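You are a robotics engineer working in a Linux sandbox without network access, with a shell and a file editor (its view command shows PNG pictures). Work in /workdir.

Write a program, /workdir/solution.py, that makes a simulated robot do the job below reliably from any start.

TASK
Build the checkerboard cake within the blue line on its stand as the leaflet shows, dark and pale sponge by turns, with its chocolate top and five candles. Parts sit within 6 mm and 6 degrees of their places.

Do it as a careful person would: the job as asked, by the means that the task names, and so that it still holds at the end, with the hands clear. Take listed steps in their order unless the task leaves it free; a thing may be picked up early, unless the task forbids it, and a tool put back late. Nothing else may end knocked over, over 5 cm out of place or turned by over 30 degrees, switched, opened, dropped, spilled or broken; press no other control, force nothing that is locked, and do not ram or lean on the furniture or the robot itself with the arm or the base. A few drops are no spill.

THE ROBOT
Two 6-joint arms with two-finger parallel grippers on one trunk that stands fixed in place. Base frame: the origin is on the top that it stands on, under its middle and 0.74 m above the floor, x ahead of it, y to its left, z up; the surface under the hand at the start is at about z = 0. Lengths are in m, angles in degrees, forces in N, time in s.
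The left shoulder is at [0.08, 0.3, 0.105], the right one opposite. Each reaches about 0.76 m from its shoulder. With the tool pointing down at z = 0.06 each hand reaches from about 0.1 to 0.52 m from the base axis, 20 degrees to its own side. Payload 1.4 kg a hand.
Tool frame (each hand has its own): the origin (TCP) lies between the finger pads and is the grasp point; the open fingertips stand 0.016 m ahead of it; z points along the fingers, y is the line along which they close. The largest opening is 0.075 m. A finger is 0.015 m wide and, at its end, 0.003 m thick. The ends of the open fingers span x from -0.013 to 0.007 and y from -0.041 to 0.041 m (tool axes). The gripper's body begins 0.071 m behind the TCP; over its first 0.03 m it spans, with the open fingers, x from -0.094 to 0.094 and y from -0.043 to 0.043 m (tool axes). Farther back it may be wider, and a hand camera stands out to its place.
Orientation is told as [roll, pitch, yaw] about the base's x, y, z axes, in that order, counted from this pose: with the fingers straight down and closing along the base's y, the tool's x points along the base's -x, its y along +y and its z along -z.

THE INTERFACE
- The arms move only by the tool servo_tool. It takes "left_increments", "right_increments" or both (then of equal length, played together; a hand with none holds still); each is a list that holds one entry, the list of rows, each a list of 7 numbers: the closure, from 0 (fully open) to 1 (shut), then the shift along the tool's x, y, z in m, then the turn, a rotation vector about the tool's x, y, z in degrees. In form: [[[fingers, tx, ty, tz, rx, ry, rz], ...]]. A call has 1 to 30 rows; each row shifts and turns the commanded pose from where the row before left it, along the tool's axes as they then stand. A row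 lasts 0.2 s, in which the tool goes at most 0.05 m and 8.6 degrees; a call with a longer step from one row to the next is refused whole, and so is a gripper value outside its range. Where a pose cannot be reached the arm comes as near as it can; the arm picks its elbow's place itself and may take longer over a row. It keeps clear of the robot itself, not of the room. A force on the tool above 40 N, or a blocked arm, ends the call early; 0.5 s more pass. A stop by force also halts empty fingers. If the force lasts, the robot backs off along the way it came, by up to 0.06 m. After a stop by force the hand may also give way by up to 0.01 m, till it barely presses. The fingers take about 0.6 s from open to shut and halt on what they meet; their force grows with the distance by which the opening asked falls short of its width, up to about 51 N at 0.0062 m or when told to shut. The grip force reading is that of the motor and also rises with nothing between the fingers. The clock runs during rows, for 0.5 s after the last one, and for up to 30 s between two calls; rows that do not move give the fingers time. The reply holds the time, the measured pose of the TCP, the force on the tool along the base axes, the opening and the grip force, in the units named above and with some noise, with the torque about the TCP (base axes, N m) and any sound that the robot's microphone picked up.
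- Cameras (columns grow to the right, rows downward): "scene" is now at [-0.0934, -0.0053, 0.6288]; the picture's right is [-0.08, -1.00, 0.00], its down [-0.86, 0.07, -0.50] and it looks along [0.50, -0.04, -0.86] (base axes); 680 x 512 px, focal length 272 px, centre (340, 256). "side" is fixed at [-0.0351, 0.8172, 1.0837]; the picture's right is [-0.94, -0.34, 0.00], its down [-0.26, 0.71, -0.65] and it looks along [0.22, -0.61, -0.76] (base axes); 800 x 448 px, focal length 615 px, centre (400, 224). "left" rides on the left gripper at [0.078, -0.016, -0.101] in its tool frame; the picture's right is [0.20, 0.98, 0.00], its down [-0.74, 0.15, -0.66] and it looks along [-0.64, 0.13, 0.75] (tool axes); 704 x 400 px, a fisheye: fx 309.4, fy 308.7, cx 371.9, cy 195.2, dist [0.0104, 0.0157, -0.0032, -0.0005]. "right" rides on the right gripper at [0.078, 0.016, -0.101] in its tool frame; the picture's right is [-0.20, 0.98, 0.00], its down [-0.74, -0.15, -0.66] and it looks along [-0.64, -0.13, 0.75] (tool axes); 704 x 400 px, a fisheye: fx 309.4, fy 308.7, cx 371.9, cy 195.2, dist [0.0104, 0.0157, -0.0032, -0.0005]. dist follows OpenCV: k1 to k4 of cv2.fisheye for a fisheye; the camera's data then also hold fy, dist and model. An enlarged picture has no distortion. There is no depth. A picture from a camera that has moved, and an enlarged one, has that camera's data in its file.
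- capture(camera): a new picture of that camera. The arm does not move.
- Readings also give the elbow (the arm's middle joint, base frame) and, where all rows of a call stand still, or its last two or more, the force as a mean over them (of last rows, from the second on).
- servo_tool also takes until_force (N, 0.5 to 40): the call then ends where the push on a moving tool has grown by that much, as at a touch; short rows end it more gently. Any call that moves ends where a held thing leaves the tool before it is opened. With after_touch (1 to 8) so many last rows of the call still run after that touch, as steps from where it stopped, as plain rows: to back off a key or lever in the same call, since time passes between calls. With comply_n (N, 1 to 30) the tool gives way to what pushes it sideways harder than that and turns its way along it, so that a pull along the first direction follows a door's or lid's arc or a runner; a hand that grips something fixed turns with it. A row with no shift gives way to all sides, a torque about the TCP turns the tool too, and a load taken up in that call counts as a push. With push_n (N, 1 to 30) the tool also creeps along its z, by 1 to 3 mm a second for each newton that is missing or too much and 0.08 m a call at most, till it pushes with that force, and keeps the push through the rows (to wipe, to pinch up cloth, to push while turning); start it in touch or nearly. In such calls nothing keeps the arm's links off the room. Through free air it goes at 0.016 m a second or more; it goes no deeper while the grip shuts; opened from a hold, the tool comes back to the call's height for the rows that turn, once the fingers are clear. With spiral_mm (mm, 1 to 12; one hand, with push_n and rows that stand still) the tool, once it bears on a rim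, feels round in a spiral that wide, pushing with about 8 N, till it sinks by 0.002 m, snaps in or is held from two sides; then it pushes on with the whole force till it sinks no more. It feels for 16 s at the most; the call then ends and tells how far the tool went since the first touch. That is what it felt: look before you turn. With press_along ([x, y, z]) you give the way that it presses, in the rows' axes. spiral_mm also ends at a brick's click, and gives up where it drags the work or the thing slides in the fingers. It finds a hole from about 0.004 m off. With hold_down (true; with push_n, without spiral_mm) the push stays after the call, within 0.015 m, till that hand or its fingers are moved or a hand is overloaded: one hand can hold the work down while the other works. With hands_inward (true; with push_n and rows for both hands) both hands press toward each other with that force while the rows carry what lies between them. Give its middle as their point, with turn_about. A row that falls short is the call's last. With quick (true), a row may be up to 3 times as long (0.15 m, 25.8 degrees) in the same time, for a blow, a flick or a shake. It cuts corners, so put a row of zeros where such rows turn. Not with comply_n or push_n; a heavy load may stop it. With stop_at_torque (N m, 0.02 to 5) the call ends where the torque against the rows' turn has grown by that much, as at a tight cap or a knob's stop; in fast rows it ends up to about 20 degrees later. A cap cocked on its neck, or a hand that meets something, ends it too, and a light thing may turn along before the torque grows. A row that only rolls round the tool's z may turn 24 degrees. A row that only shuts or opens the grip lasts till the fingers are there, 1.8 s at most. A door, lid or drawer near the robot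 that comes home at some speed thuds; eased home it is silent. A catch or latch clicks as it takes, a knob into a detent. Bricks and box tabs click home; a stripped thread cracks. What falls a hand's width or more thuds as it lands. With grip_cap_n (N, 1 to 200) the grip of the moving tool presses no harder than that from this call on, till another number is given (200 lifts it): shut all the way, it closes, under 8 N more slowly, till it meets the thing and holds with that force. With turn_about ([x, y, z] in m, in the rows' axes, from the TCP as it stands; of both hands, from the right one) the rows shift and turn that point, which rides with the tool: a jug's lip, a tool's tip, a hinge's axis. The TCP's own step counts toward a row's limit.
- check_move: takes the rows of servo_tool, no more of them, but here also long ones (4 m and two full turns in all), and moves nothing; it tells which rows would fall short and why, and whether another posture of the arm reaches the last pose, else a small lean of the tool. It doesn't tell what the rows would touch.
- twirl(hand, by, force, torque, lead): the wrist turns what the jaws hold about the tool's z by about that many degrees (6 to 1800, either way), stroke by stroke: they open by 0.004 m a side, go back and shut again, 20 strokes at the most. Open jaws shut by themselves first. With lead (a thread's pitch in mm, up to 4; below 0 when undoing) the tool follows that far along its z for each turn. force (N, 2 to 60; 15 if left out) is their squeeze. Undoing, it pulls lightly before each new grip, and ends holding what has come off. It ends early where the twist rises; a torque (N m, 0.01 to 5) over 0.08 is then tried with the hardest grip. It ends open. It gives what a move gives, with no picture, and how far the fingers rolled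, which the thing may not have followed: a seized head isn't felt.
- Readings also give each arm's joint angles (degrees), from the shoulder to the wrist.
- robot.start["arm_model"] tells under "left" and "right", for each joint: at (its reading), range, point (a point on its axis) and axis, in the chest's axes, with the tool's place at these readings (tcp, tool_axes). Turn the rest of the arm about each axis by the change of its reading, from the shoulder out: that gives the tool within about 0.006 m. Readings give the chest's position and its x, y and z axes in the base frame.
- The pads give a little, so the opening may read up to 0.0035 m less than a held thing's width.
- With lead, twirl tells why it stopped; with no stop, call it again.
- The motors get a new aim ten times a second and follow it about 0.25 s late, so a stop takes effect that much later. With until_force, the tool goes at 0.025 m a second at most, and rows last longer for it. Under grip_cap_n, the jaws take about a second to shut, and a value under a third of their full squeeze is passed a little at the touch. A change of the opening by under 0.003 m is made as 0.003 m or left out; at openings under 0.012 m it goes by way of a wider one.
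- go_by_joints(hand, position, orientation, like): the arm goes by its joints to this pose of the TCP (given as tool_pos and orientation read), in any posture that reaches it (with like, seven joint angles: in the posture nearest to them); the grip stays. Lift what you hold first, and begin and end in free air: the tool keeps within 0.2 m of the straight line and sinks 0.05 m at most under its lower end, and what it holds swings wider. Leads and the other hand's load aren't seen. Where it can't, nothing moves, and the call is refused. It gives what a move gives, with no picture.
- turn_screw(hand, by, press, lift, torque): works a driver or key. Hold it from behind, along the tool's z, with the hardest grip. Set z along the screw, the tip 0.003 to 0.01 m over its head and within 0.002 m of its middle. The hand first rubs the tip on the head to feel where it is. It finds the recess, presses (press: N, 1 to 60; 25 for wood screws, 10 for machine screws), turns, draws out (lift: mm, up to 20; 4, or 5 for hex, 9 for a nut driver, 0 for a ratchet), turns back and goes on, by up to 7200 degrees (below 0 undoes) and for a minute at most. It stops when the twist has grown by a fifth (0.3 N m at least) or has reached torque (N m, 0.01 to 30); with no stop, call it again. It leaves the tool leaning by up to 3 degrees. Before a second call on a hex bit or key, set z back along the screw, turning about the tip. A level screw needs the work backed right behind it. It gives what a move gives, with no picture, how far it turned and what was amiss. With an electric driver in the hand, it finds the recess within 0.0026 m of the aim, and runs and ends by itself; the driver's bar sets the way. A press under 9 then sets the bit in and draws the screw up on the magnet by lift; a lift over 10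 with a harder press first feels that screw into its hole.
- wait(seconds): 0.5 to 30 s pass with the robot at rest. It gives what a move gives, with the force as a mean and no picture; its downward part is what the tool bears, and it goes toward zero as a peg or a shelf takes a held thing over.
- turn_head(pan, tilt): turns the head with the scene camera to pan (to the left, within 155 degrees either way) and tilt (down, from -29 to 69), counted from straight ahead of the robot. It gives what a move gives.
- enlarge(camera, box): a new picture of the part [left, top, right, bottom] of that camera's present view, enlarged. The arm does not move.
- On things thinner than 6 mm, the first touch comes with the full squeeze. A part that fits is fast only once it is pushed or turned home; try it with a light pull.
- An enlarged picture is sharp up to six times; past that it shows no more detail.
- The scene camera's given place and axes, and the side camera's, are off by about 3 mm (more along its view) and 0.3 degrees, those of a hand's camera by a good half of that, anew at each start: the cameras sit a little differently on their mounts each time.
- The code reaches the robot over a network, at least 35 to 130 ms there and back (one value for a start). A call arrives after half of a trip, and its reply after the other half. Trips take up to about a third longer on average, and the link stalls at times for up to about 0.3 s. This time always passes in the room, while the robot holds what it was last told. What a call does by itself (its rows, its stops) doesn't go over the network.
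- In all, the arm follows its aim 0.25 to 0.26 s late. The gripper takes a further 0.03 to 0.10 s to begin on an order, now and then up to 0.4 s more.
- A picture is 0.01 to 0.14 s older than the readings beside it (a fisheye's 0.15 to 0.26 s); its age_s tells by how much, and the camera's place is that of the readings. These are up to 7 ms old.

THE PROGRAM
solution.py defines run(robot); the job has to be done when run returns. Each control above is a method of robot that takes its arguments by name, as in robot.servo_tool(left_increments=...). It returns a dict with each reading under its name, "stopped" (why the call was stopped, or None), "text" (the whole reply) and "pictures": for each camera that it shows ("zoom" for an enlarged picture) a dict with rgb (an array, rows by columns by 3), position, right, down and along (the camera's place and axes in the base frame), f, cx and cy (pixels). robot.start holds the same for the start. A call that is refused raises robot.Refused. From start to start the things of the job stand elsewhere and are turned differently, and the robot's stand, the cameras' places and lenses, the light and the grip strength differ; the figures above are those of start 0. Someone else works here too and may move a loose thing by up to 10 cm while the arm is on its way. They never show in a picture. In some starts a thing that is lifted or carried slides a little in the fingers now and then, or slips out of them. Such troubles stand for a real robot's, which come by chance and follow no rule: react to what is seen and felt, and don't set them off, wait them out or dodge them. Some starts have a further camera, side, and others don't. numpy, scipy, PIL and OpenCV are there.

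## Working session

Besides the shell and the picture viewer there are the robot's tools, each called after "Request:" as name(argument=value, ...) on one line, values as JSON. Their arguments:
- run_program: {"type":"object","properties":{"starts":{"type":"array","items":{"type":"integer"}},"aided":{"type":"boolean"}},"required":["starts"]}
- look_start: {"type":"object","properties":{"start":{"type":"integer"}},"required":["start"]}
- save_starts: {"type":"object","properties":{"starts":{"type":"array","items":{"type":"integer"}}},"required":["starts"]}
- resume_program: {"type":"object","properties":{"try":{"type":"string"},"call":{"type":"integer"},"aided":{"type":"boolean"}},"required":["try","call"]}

Start 0 reads:
clock: 0.0
left_tool_pos: [0.3974, 0.2965, 0.1057]
left_orientation: [-0.3, 1.0, 0.1]
left_force: [0.1, -0.2, 0.7]
left_ft_torque: [0.0, 0.02, -0.07]
left_width: 0.0749
left_grip_force: 0.0
left_joint angles: [0.4, 25.4, 0.0, 77.9, 77.6, 89.7, 0.5]
left_elbow: [0.1928, 0.299, 0.3429]
right_tool_pos: [0.3993, -0.2966, 0.1165]
right_orientation: [0.3, 1.6, -0.1]
right_force: [-0.6, -0.3, -0.1]
right_ft_torque: [0.01, 0.03, -0.01]
right_width: 0.0749
right_grip_force: 0.1
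right_joint angles: [0.4, 26.7, 0.0, 73.8, 81.2, 89.7, 0.5]
right_elbow: [0.1979, -0.299, 0.3409]
chest position: [0.0002, -0.0, 0.105]
chest axes: [[1.0, 0.0, 0.0], [0.0, 1.0, 0.0], [0.0, 0.0, 1.0]]
head pan, tilt: [-4.6, 59.8]
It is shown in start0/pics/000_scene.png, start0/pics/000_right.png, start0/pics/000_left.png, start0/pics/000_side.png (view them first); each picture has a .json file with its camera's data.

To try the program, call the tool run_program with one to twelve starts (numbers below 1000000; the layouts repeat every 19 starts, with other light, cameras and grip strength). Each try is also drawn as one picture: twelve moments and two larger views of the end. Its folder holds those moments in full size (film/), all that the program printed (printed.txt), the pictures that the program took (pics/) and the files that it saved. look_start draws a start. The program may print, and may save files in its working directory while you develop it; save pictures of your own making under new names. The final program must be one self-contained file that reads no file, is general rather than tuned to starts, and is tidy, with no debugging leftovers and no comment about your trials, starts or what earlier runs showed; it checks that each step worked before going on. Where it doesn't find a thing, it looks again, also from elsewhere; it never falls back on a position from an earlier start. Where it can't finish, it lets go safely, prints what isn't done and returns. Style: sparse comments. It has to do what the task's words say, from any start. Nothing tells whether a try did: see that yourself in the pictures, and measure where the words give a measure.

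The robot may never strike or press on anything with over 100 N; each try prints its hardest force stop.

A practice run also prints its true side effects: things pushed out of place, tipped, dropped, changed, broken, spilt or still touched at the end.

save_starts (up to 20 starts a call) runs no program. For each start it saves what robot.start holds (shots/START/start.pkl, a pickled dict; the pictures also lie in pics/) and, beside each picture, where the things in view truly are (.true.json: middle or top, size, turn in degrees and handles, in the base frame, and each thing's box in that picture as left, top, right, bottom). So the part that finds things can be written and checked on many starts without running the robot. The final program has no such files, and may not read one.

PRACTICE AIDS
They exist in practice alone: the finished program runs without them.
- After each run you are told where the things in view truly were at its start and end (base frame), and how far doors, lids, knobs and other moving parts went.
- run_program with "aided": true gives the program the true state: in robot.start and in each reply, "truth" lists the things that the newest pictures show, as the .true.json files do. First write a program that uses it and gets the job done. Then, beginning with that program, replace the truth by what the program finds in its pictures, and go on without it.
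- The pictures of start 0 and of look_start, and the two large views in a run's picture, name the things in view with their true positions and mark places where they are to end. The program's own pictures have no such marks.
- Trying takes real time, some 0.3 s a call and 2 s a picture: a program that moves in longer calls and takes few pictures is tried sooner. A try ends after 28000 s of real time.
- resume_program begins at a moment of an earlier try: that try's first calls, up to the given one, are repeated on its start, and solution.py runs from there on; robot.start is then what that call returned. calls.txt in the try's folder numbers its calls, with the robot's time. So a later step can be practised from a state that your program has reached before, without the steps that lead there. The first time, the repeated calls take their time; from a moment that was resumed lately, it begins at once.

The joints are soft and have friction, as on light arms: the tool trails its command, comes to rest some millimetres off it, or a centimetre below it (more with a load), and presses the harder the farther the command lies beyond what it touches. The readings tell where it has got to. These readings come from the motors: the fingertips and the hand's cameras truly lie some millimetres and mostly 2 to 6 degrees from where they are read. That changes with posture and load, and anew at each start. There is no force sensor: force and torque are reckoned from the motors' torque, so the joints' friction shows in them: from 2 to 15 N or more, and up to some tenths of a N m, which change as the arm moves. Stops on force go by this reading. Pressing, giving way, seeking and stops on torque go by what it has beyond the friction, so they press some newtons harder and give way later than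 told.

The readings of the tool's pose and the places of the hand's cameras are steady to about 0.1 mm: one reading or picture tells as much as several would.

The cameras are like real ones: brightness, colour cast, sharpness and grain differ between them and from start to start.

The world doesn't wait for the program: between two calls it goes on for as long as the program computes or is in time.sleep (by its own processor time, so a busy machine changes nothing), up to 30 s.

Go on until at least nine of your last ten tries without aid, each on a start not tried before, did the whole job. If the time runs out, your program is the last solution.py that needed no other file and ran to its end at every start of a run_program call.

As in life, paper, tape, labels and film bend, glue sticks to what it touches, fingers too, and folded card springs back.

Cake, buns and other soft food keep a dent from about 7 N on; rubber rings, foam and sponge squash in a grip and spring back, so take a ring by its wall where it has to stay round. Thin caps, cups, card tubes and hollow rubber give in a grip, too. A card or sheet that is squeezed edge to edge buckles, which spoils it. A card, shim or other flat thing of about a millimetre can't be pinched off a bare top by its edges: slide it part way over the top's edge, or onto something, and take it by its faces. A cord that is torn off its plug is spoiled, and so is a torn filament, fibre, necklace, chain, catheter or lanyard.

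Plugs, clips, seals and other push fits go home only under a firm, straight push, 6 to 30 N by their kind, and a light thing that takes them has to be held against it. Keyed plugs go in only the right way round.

```bash
cd /workdir; ls -laR . | head -60; for f in start0/pics/*.json; do echo $f; cat $f; echo; done; nproc; free -g; python3 -c "import cv2, numpy, scipy; print(cv2.__version__, numpy.__version__, scipy.__version__)"; python3 --version
```

```text
.:
total 16
drwxr-xr-x  4 agent agent 4096 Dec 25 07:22 .
drwxr-xr-x 22 root  root  4096 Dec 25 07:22 ..
drwxr-xr-x  2 agent agent 4096 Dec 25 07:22 pics
drwxr-xr-x  3 agent agent 4096 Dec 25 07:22 start0

./pics:
total 8
drwxr-xr-x 2 agent agent 4096 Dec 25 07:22 .
drwxr-xr-x 4 agent agent 4096 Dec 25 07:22 ..

./start0:
total 12
drwxr-xr-x 3 agent agent 4096 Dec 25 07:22 .
drwxr-xr-x 4 agent agent 4096 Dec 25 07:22 ..
drwxr-xr-x 2 agent agent 4096 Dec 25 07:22 pics

./start0/pics:
total 1852
drwxr-xr-x 2 agent agent   4096 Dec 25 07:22 .
drwxr-xr-x 3 agent agent   4096 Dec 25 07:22 ..
-rw-r--r-- 1 agent agent    274 Jan  1  1970 000_left.json
-rw-r--r-- 1 agent agent 339503 Jan  1  1970 000_left.png
-rw-r--r-- 1 agent agent    277 Jan  1  1970 000_right.json
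-rw-r--r-- 1 agent agent 388465 Jan  1  1970 000_right.png
-rw-r--r-- 1 agent agent    200 Jan  1  1970 000_scene.json
-rw-r--r-- 1 agent agent 527683 Jan  1  1970 000_scene.png
-rw-r--r-- 1 agent agent    200 Jan  1  1970 000_side.json
-rw-r--r-- 1 agent agent 612670 Jan  1  1970 000_side.png
start0/pics/000_left.json
{"position": [0.3216, 0.2802, 0.208], "right": [-0.2046, 0.9789, -0.0012], "down": [0.7494, 0.1574, 0.643], "along": [0.6297, 0.1307, -0.7658], "f": 309.4, "cx": 371.9, "cy": 195.2, "fy": 308.7, "dist": [0.0104, 0.0157, -0.0032, -0.0005], "model": "fisheye", "age_s": 0.228}
start0/pics/000_right.json
{"position": [0.3246, -0.2807, 0.2185], "right": [0.2057, 0.9786, -0.0005], "down": [0.7563, -0.1586, 0.6347], "along": [0.621, -0.1309, -0.7728], "f": 309.4, "cx": 371.9, "cy": 195.2, "fy": 308.7, "dist": [0.0104, 0.0157, -0.0032, -0.0005], "model": "fisheye", "age_s": 0.214}
start0/pics/000_scene.json
{"position": [-0.0934, -0.0053, 0.6288], "right": [-0.0799, -0.9968, 0.0], "down": [-0.8618, 0.069, -0.5025], "along": [0.5009, -0.0401, -0.8646], "f": 271.7, "cx": 340.0, "cy": 256.0, "age_s": 0.089}
start0/pics/000_side.json
{"position": [-0.0351, 0.8172, 1.0837], "right": [-0.9399, -0.3414, 0.0], "down": [-0.2593, 0.7139, -0.6505], "along": [0.2221, -0.6114, -0.7595], "f": 615.4, "cx": 400.0, "cy": 224.0, "age_s": 0.115}
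2
               total        used        free      shared  buff/cache   available
Mem:               3           0           3           0           0           3
Swap:              0           0           0
4.12.0 2.3.5 1.16.1
Python 3.13.15
```

View /workdir/start0/pics/000_scene.png

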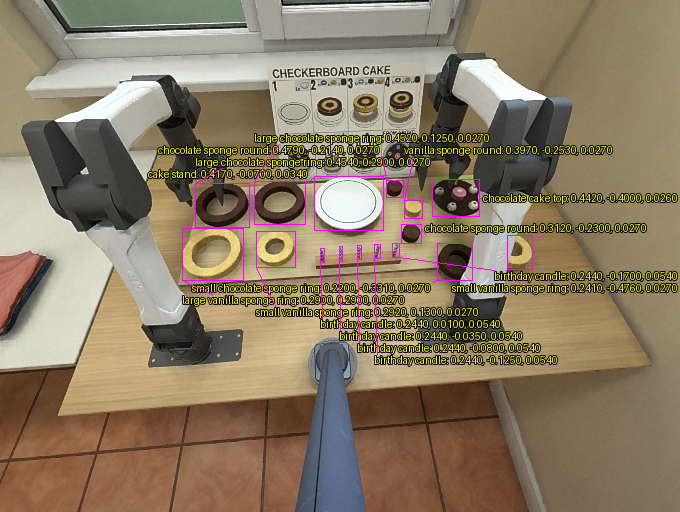

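View /workdir/start0/pics/000_right.png

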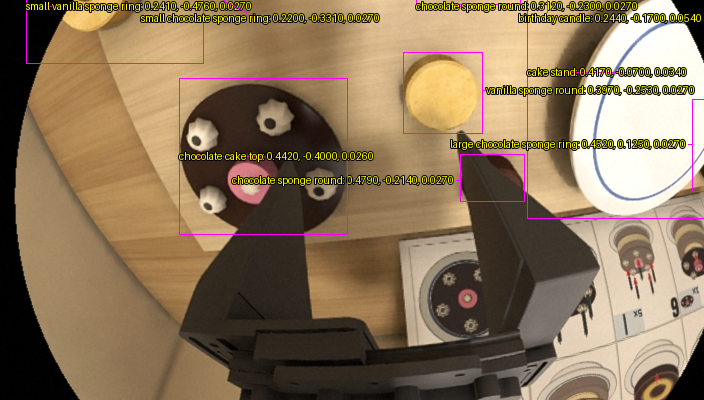

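View /workdir/start0/pics/000_left.png

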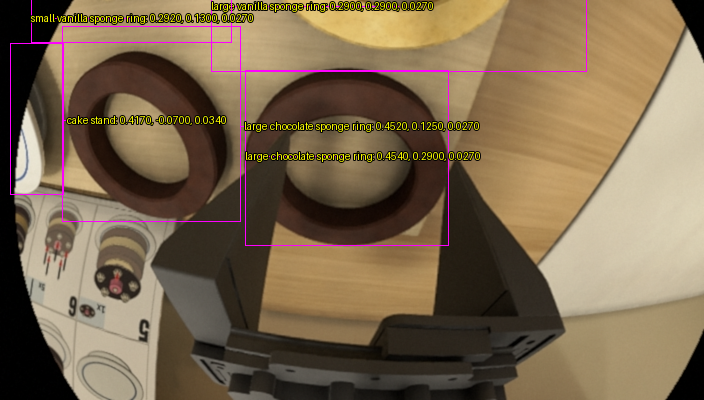

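View /workdir/start0/pics/000_side.png

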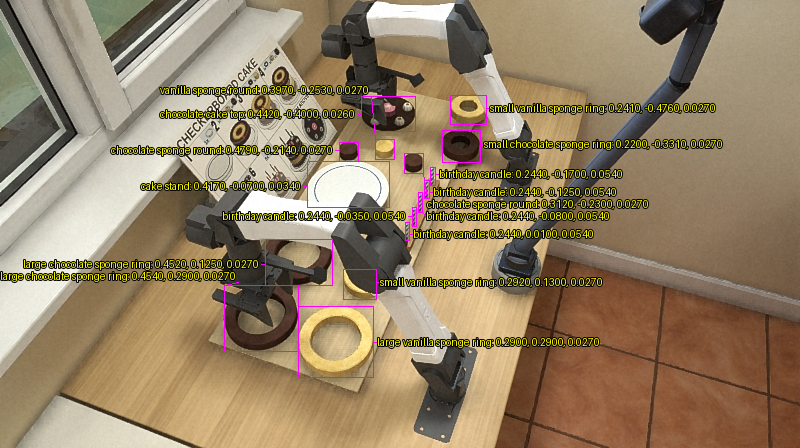

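Request:
save_starts(starts=[0,1,2,3,4,5,6,7,8,9,10,11,12,13,14,15,16,17,18])

```text
shots/0: start.pkl, pics/000_scene.true.json, pics/000_right.true.json, pics/000_left.true.json, pics/000_side.true.json
shots/1: start.pkl, pics/000_scene.true.json, pics/000_right.true.json, pics/000_left.true.json, pics/000_side.true.json
shots/2: start.pkl, pics/000_scene.true.json, pics/000_right.true.json, pics/000_left.true.json, pics/000_side.true.json
shots/3: start.pkl, pics/000_scene.true.json, pics/000_right.true.json, pics/000_left.true.json, pics/000_side.true.json
shots/4: start.pkl, pics/000_scene.true.json, pics/000_right.true.json, pics/000_left.true.json, pics/000_side.true.json
shots/5: start.pkl, pics/000_scene.true.json, pics/000_right.true.json, pics/000_left.true.json, pics/000_side.true.json
shots/6: start.pkl, pics/000_scene.true.json, pics/000_right.true.json, pics/000_left.true.json, pics/000_side.true.json
shots/7: start.pkl, pics/000_scene.true.json, pics/000_right.true.json, pics/000_left.true.json, pics/000_side.true.json
shots/8: start.pkl, pics/000_scene.true.json, pics/000_right.true.json, pics/000_left.true.json, pics/000_side.true.json
shots/9: start.pkl, pics/000_scene.true.json, pics/000_right.true.json, pics/000_left.true.json, pics/000_side.true.json
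shots/10: start.pkl, pics/000_scene.true.json, pics/000_right.true.json, pics/000_left.true.json, pics/000_side.true.json
shots/11: start.pkl, pics/000_scene.true.json, pics/000_right.true.json, pics/000_left.true.json, pics/000_side.true.json
shots/12: start.pkl, pics/000_scene.true.json, pics/000_right.true.json, pics/000_left.true.json, pics/000_side.true.json
shots/13: start.pkl, pics/000_scene.true.json, pics/000_right.true.json, pics/000_left.true.json, pics/000_side.true.json
shots/14: start.pkl, pics/000_scene.true.json, pics/000_right.true.json, pics/000_left.true.json, pics/000_side.true.json
shots/15: start.pkl, pics/000_scene.true.json, pics/000_right.true.json, pics/000_left.true.json, pics/000_side.true.json
shots/16: start.pkl, pics/000_scene.true.json, pics/000_right.true.json, pics/000_left.true.json, pics/000_side.true.json
shots/17: start.pkl, pics/000_scene.true.json, pics/000_right.true.json, pics/000_left.true.json, pics/000_side.true.json
shots/18: start.pkl, pics/000_scene.true.json, pics/000_right.true.json, pics/000_left.true.json, pics/000_side.true.json
```

```bash
cd /workdir; cat > solution.py <<'EOF'
import pickle
def run(robot):
    s = robot.start
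    print({k: v for k, v in s.items() if k != 'pictures'})
    r = robot.enlarge(camera='scene', box=[260, 55, 440, 190])
    print({k: v for k, v in r.items() if k != 'pictures'})
    r = robot.enlarge(camera='scene', box=[260, 60, 350, 130])
    r = robot.enlarge(camera='scene', box=[340, 60, 430, 130])
    r = robot.enlarge(camera='scene', box=[260, 120, 350, 190])
    r = robot.enlarge(camera='scene', box=[340, 120, 430, 190])
    r = robot.enlarge(camera='scene', box=[300, 170, 420, 280])
    r = robot.enlarge(camera='scene', box=[380, 170, 500, 280])
    print({k: v for k, v in r['pictures']['zoom'].items() if k != 'rgb'}, r['pictures']['zoom']['rgb'].shape)
EOF
```

```text
(no output)
```

Request:
run_program(starts=[0], aided=true)

```text
start 0: the program ran to its end; ended at 0 s after 7 calls; force stops 0; side effects: none; picture: runs/002_start0/film.png
truly, at the start (base frame, m): cake stand middle [0.417, -0.07, 0.034], turned -90.0 degrees; chocolate sponge round middle [0.312, -0.23, 0.027], turned -90.0 degrees; small vanilla sponge ring middle [0.241, -0.476, 0.027], turned 3.0 degrees; large chocolate sponge ring middle [0.454, 0.29, 0.027], turned -90.0 degrees; vanilla sponge round middle [0.397, -0.253, 0.027], turned 139.0 degrees; small chocolate sponge ring middle [0.22, -0.331, 0.027], turned 63.0 degrees; large vanilla sponge ring middle [0.29, 0.29, 0.027], turned -90.0 degrees; chocolate sponge round middle [0.479, -0.214, 0.027], turned 159.0 degrees; small vanilla sponge ring middle [0.292, 0.13, 0.027], turned -90.0 degrees; large chocolate sponge ring middle [0.452, 0.125, 0.027], turned -90.0 degrees; chocolate cake top middle [0.442, -0.4, 0.026], turned -90.0 degrees; birthday candle middle [0.244, 0.01, 0.054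], turned -90.0 degrees; birthday candle middle [0.244, -0.035, 0.054], turned -90.0 degrees; birthday candle middle [0.244, -0.08, 0.054], turned -90.0 degrees; birthday candle middle [0.244, -0.125, 0.054], turned -90.0 degrees; birthday candle middle [0.244, -0.17, 0.054], turned -90.0 degrees
truly, at the end (base frame, m): cake stand middle [0.417, -0.07, 0.034], turned -90.0 degrees; chocolate sponge round middle [0.312, -0.23, 0.027], turned -90.0 degrees; small vanilla sponge ring middle [0.241, -0.476, 0.027], turned 3.0 degrees; large chocolate sponge ring middle [0.454, 0.29, 0.027], turned -90.0 degrees; vanilla sponge round middle [0.397, -0.253, 0.027], turned 139.0 degrees; small chocolate sponge ring middle [0.22, -0.331, 0.027], turned 63.0 degrees; large vanilla sponge ring middle [0.29, 0.29, 0.027], turned -90.0 degrees; chocolate sponge round middle [0.479, -0.214, 0.027], turned 159.0 degrees; small vanilla sponge ring middle [0.292, 0.13, 0.027], turned -90.0 degrees; large chocolate sponge ring middle [0.452, 0.125, 0.027], turned -90.0 degrees; chocolate cake top middle [0.442, -0.4, 0.026], turned -90.0 degrees; birthday candle middle [0.244, 0.01, 0.054], turned -90.0 degrees; birthday candle middle [0.244, -0.035, 0.054], turned -90.0 degrees; birthday candle middle [0.244, -0.08, 0.054], turned -90.0 degrees; birthday candle middle [0.244, -0.125, 0.054], turned -90.0 degrees; birthday candle middle [0.244, -0.17, 0.054], turned -90.0 degrees
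 [0.312, -0.23, 0.027], 'size': [0.047, 0.047, 0.026], 'yaw': -90.0, 'tilt': 0, 'foot_top_z': [0.014, 0.04]}, {'name': 'small vanilla sponge ring', 'centre': [0.241, -0.476, 0.027], 'size': [0.095, 0.095, 0.026], 'yaw': 3.0, 'tilt': 0, 'foot_top_z': [0.014, 0.04]}, {'name': 'large chocolate sponge ring', 'centre': [0.454, 0.29, 0.027], 'size': [0.144, 0.144, 0.026], 'yaw': -90.0, 'tilt': 0, 'foot_top_z': [0.014, 0.04]}, {'name': 'vanilla sponge round', 'centre': [0.397, -0.253, 0.027], 'size': [0.047, 0.047, 0.026], 'yaw': 139.0, 'tilt': 0, 'foot_top_z': [0.014, 0.04]}, {'name': 'small chocolate sponge ring', 'centre': [0.22, -0.331, 0.027], 'size': [0.095, 0.095, 0.026], 'yaw': 63.0, 'tilt': 0, 'foot_top_z': [0.014, 0.04]}, {'name': 'large vanilla sponge ring', 'centre': [0.29, 0.29, 0.027], 'size': [0.144, 0.144, 0.026], 'yaw': -90.0, 'tilt': 0, 'foot_top_z': [0.014, 0.04]}, {'name': 'chocolate sponge round', 'centre': [0.479, -0.214, 0.027], 'size': [0.047, 0.047, 0.026], 'yaw': 159.0, 'tilt': 0, 'foot_top_z': [0.014, 0.04]}, {'name': 'small vanilla sponge ring', 'centre': [0.292, 0.13, 0.027], 'size': [0.095, 0.095, 0.026], 'yaw': -90.0, 'tilt': 0, 'foot_top_z': [0.014, 0.04]}, {'name': 'large chocolate sponge ring', 'centre': [0.452, 0.125, 0.027], 'size': [0.144, 0.144, 0.026], 'yaw': -90.0, 'tilt': 0, 'foot_top_z': [0.014, 0.04]}, {'name': 'chocolate cake top', 'centre': [0.442, -0.4, 0.026], 'size': [0.146, 0.146, 0.023], 'yaw': -90.0, 'tilt': 0, 'foot_top_z': [0.014, 0.037]}, {'name': 'birthday candle', 'centre': [0.244, 0.01, 0.054], 'size': [0.008, 0.008, 0.07], 'yaw': -90.0, 'tilt': 0, 'foot_top_z': [0.019, 0.089]}, {'name': 'birthday candle', 'centre': [0.244, -0.035, 0.054], 'size': [0.008, 0.008, 0.07], 'yaw': -90.0, 'tilt': 0, 'foot_top_z': [0.019, 0.089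]}, {'name': 'birthday candle', 'centre': [0.244, -0.08, 0.054], 'size': [0.008, 0.008, 0.07], 'yaw': -90.0, 'tilt': 0, 'foot_top_z': [0.019, 0.089]}, {'name': 'birthday candle', 'centre': [0.244, -0.125, 0.054], 'size': [0.008, 0.008, 0.07], 'yaw': -90.0, 'tilt': 0, 'foot_top_z': [0.019, 0.089]}, {'name': 'birthday candle', 'centre': [0.244, -0.17, 0.054], 'size': [0.008, 0.008, 0.07], 'yaw': -90.0, 'tilt': 0, 'foot_top_z': [0.019, 0.089]}]}
{'position': array([-0.0934, -0.0053,  0.6288]), 'right': array([-0.0799, -0.9968,  0.    ]), 'down': array([-0.8618,  0.069 , -0.5025]), 'along': array([ 0.5009, -0.0401, -0.8646]), 'f': 1264.7, 'cx': -125.5, 'cy': 400.3, 'age_s': 0.091} (512, 680, 3)
```

```bash
cd /workdir; ls -R runs | head -60; cat runs/002_start0/printed.txt | head -c 6000; echo; cat runs/002_start0/calls.txt; cat shots/0/pics/000_scene.true.json
```

```text
runs:
002_start0

runs/002_start0:
calls.txt
film
film.png
pics
printed.txt
solution.py

runs/002_start0/film:
00_0s.png
01_0s.png
02_0s.png
03_0s.png
04_0s.png
05_0s.png
06_0s.png
07_0s.png
08_0s.png
09_0s.png
10_0s.png
11_0s.png

runs/002_start0/pics:
000_left.json
000_left.png
000_right.json
000_right.png
000_scene.json
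000_scene.png
000_side.json
000_side.png
001_zoom.json
001_zoom.png
002_zoom.json
002_zoom.png
003_zoom.json
003_zoom.png
004_zoom.json
004_zoom.png
005_zoom.json
005_zoom.png
006_zoom.json
006_zoom.png
007_zoom.json
007_zoom.png
{'stopped': None, 'text': 'clock: 0.0\nleft_tool_pos: [0.3974, 0.2965, 0.1057]\nleft_orientation: [-0.3, 1.0, 0.1]\nleft_force: [0.1, -0.2, 0.7]\nleft_ft_torque: [0.0, 0.02, -0.07]\nleft_width: 0.0749\nleft_grip_force: 0.0\nleft_joint angles: [0.4, 25.4, 0.0, 77.9, 77.6, 89.7, 0.5]\nleft_elbow: [0.1928, 0.299, 0.3429]\nright_tool_pos: [0.3993, -0.2966, 0.1165]\nright_orientation: [0.3, 1.6, -0.1]\nright_force: [-0.6, -0.3, -0.1]\nright_ft_torque: [0.01, 0.03, -0.01]\nright_width: 0.0749\nright_grip_force: 0.1\nright_joint angles: [0.4, 26.7, 0.0, 73.8, 81.2, 89.7, 0.5]\nright_elbow: [0.1979, -0.299, 0.3409]\nchest position: [0.0002, -0.0, 0.105]\nchest axes: [[1.0, 0.0, 0.0], [0.0, 1.0, 0.0], [0.0, 0.0, 1.0]]\nhead pan, tilt: [-4.6, 59.8]', 'clock': 0.0, 'left_tool_pos': [0.3974, 0.2965, 0.1057], 'left_orientation': [-0.3, 1.0, 0.1], 'left_force': [0.1, -0.2, 0.7], 'left_ft_torque': [0.0, 0.02, -0.07], 'left_width': 0.0749, 'left_grip_force': 0.0, 'left_joint angles': [0.4, 25.4, 0.0, 77.9, 77.6, 89.7, 0.5], 'left_elbow': [0.1928, 0.299, 0.3429], 'right_tool_pos': [0.3993, -0.2966, 0.1165], 'right_orientation': [0.3, 1.6, -0.1], 'right_force': [-0.6, -0.3, -0.1], 'right_ft_torque': [0.01, 0.03, -0.01], 'right_width': 0.0749, 'right_grip_force': 0.1, 'right_joint angles': [0.4, 26.7, 0.0, 73.8, 81.2, 89.7, 0.5], 'right_elbow': [0.1979, -0.299, 0.3409], 'chest position': [0.0002, -0.0, 0.105], 'chest axes': [[1.0, 0.0, 0.0], [0.0, 1.0, 0.0], [0.0, 0.0, 1.0]], 'head pan, tilt': [-4.6, 59.8], 'truth': [{'name': 'cake stand', 'centre': [0.417, -0.07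, 0.034], 'size': [0.192, 0.192, 0.04], 'yaw': -90.0, 'tilt': 0, 'foot_top_z': [0.014, 0.054]}, {'name': 'chocolate sponge round', 'centre': [0.312, -0.23, 0.027], 'size': [0.047, 0.047, 0.026], 'yaw': -90.0, 'tilt': 0, 'foot_top_z': [0.014, 0.04]}, {'name': 'small vanilla sponge ring', 'centre': [0.241, -0.476, 0.027], 'size': [0.095, 0.095, 0.026], 'yaw': 3.0, 'tilt': 0, 'foot_top_z': [0.014, 0.04]}, {'name': 'large chocolate sponge ring', 'centre': [0.454, 0.29, 0.027], 'size': [0.144, 0.144, 0.026], 'yaw': -90.0, 'tilt': 0, 'foot_top_z': [0.014, 0.04]}, {'name': 'vanilla sponge round', 'centre': [0.397, -0.253, 0.027], 'size': [0.047, 0.047, 0.026], 'yaw': 139.0, 'tilt': 0, 'foot_top_z': [0.014, 0.04]}, {'name': 'small chocolate sponge ring', 'centre': [0.22, -0.331, 0.027], 'size': [0.095, 0.095, 0.026], 'yaw': 63.0, 'tilt': 0, 'foot_top_z': [0.014, 0.04]}, {'name': 'large vanilla sponge ring', 'centre': [0.29, 0.29, 0.027], 'size': [0.144, 0.144, 0.026], 'yaw': -90.0, 'tilt': 0, 'foot_top_z': [0.014, 0.04]}, {'name': 'chocolate sponge round', 'centre': [0.479, -0.214, 0.027], 'size': [0.047, 0.047, 0.026], 'yaw': 159.0, 'tilt': 0, 'foot_top_z': [0.014, 0.04]}, {'name': 'small vanilla sponge ring', 'centre': [0.292, 0.13, 0.027], 'size': [0.095, 0.095, 0.026], 'yaw': -90.0, 'tilt': 0, 'foot_top_z': [0.014, 0.04]}, {'name': 'large chocolate sponge ring', 'centre': [0.452, 0.125, 0.027], 'size': [0.144, 0.144, 0.026], 'yaw': -90.0, 'tilt': 0, 'foot_top_z': [0.014, 0.04]}, {'name': 'chocolate cake top', 'centre': [0.442, -0.4, 0.026], 'size': [0.146, 0.146, 0.023], 'yaw': -90.0, 'tilt': 0, 'foot_top_z': [0.014, 0.037]}, {'name': 'birthday candle', 'centre': [0.244, 0.01, 0.054], 'size': [0.008, 0.008, 0.07], 'yaw': -90.0, 'tilt': 0, 'foot_top_z': [0.019, 0.089]}, {'name':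 'birthday candle', 'centre': [0.244, -0.035, 0.054], 'size': [0.008, 0.008, 0.07], 'yaw': -90.0, 'tilt': 0, 'foot_top_z': [0.019, 0.089]}, {'name': 'birthday candle', 'centre': [0.244, -0.08, 0.054], 'size': [0.008, 0.008, 0.07], 'yaw': -90.0, 'tilt': 0, 'foot_top_z': [0.019, 0.089]}, {'name': 'birthday candle', 'centre': [0.244, -0.125, 0.054], 'size': [0.008, 0.008, 0.07], 'yaw': -90.0, 'tilt': 0, 'foot_top_z': [0.019, 0.089]}, {'name': 'birthday candle', 'centre': [0.244, -0.17, 0.054], 'size': [0.008, 0.008, 0.07], 'yaw': -90.0, 'tilt': 0, 'foot_top_z': [0.019, 0.089]}], 'arm_model': {'left': {'at': [0.36, 25.45, 0.0, 77.93, 77.62, 89.69, 0.51], 'range': [[-148.0, 173.0], [-88.0, 118.0], [0.0, 0.0], [2.0, 175.0], [-88.0, 88.0], [2.0, 178.0], [-118.0, 118.0]], 'point': [[0.06, 0.3, -0.0409], [0.08, 0.2998, 0.0], [0.08, 0.2998, 0.0], [0.1934, 0.2991, 0.2384], [0.4457, 0.2976, 0.2401], [0.4839, 0.2973, 0.1654], [0.4438, 0.2974, 0.1308]], 'axis': [[0.0, 0.0, -1.0], [0.0063, 1.0, 0.0], [0.0, 0.0, 0.0], [0.0063, 1.0, 0.0], [0.0063, 1.0, 0.0], [0.9998, -0.0063, -0.0174], [0.0174, 0.0053, 0.9998]], 'slides': [False, False, False, False, False, False, False], 'tcp': [0.3975, 0.2966, 0.0006], 'tool_axes': [[-0.9998, -0.0026, 0.0174], [-0.0027, 1.0, -0.0053], [-0.0174, -0.0053, -0.9998]]}, 'right': {'at': [0.38, 26.67, 0.0, 73.81, 81.16, 89.69, 0.49], 'range': [[-148.0, 173.0], [-88.0, 118.0], [0.0, 0.0], [2.0, 175.0], [-88.0, 88.0], [2.0, 178.0], [-118.0, 118.0]], 'point': [[0.06, -0.3, -0.0409], [0.08, -0.2998, 0.0], [0.08, -0.2998, 0.0], [0.1985, -0.2991, 0.236], [0.4503, -0.2974, 0.2504], [0.4877, -0.2972, 0.1753], [0.4472, -0.2973, 0.1411]], 'axis': [[0.0, 0.0, 1.0], [-0.0066, 1.0, 0.0], [0.0, 0.0, 0.0], [-0.0066, 1.0, 0.0], [-0.0066, 1.0, 0.0], [-0.9996, -0.0066, 0.0285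], [-0.0285, 0.0053, -0.9996]], 'slides': [False, False, False, False, False, False, False], 'tcp': [0.3995, -0.2965, 0.0115], 'tool_axes': [[-0.9996, 0.0019, 0.0286], [0.0021, 1.0, 0.0052], [-0.0285, 0.0053, -0.9996]]}}}
{'stopped': None, 'text': '3.78 times; it has an f, cx and cy of its own', '3.78 times; it has an f, cx and cy of its own': '', 'truth': [{'name': 'cake stand', 'centre': [0.417, -0.07, 0.034], 'size': [0.192, 0.192, 0.04], 'yaw': -90.0, 'tilt': 0, 'foot_top_z': [0.014, 0.054]}, {'name': 'chocolate sponge round', 'centre': [0.312, -0.23, 0.027], 'size': [0.047, 0.047, 0.026], 'yaw': -90.0, 'tilt': 0, 'foot_top_z': [0.014, 0.04]}, {'name': 'small vanilla sponge ring', 'centre': [0.241, -0.476, 0.027], 'size': [0.095, 0.095, 0.026], 'yaw': 3.0, 'tilt': 0, 'foot_top_z': [0.014, 0.04]}, {'name': 'larg
1 0.1 s enlarge
2 0.1 s enlarge
3 0.2 s enlarge
4 0.3 s enlarge
5 0.3 s enlarge
6 0.4 s enlarge
7 0.5 s enlarge
{"time_s": 0.0, "things": [{"name": "cake stand", "centre": [0.417, -0.07, 0.034], "size": [0.192, 0.192, 0.04], "yaw": -90.0, "tilt": 0, "foot_top_z": [0.014, 0.054], "box": [314, 176, 383, 230]}, {"name": "chocolate sponge round", "centre": [0.312, -0.23, 0.027], "size": [0.047, 0.047, 0.026], "yaw": -90.0, "tilt": 0, "foot_top_z": [0.014, 0.04], "box": [401, 224, 421, 243]}, {"name": "small vanilla sponge ring", "centre": [0.241, -0.476, 0.027], "size": [0.095, 0.095, 0.026], "yaw": 3.0, "tilt": 0, "foot_top_z": [0.014, 0.04], "box": [507, 235, 532, 269]}, {"name": "large chocolate sponge ring", "centre": [0.454, 0.29, 0.027], "size": [0.144, 0.144, 0.026], "yaw": -90.0, "tilt": 0, "foot_top_z": [0.014, 0.04], "box": [195, 183, 249, 227]}, {"name": "vanilla sponge round", "centre": [0.397, -0.253, 0.027], "size": [0.047, 0.047, 0.026], "yaw": 139.0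, "tilt": 0, "foot_top_z": [0.014, 0.04], "box": [404, 200, 422, 218]}, {"name": "small chocolate sponge ring", "centre": [0.22, -0.331, 0.027], "size": [0.095, 0.095, 0.026], "yaw": 63.0, "tilt": 0, "foot_top_z": [0.014, 0.04], "box": [437, 243, 472, 280]}, {"name": "large vanilla sponge ring", "centre": [0.29, 0.29, 0.027], "size": [0.144, 0.144, 0.026], "yaw": -90.0, "tilt": 0, "foot_top_z": [0.014, 0.04], "box": [182, 228, 243, 280]}, {"name": "chocolate sponge round", "centre": [0.479, -0.214, 0.027], "size": [0.047, 0.047, 0.026], "yaw": 159.0, "tilt": 0, "foot_top_z": [0.014, 0.04], "box": [386, 180, 403, 197]}, {"name": "small vanilla sponge ring", "centre": [0.292, 0.13, 0.027], "size": [0.095, 0.095, 0.026], "yaw": -90.0, "tilt": 0, "foot_top_z": [0.014, 0.04], "box": [256, 231, 295, 267]}, {"name": "large chocolate sponge ring", "centre": [0.452, 0.125, 0.027], "size": [0.144, 0.144, 0.026], "yaw": -90.0, "tilt": 0, "foot_top_z": [0.014, 0.04], "box": [254, 181, 305, 224]}, {"name": "chocolate cake top", "centre": [0.442, -0.4, 0.026], "size": [0.146, 0.146, 0.023], "yaw": -90.0, "tilt": 0, "foot_top_z": [0.014, 0.037], "box": [432, 179, 479, 216]}, {"name": "birthday candle", "centre": [0.244, 0.01, 0.054], "size": [0.008, 0.008, 0.07], "yaw": -90.0, "tilt": 0, "foot_top_z": [0.019, 0.089], "box": [320, 248, 324, 262]}, {"name": "birthday candle", "centre": [0.244, -0.035, 0.054], "size": [0.008, 0.008, 0.07], "yaw": -90.0, "tilt": 0, "foot_top_z": [0.019, 0.089], "box": [339, 246, 342, 261]}, {"name": "birthday candle", "centre": [0.244, -0.08, 0.054], "size": [0.008, 0.008, 0.07], "yaw": -90.0, "tilt": 0, "foot_top_z": [0.019, 0.089], "box": [357, 245, 361, 259]}, {"name": "birthday candle", "centre": [0.244, -0.125, 0.054], "size": [0.008, 0.008, 0.07], "yaw":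 -90.0, "tilt": 0, "foot_top_z": [0.019, 0.089], "box": [374, 244, 380, 258]}, {"name": "birthday candle", "centre": [0.244, -0.17, 0.054], "size": [0.008, 0.008, 0.07], "yaw": -90.0, "tilt": 0, "foot_top_z": [0.019, 0.089], "box": [392, 243, 399, 257]}]}
```

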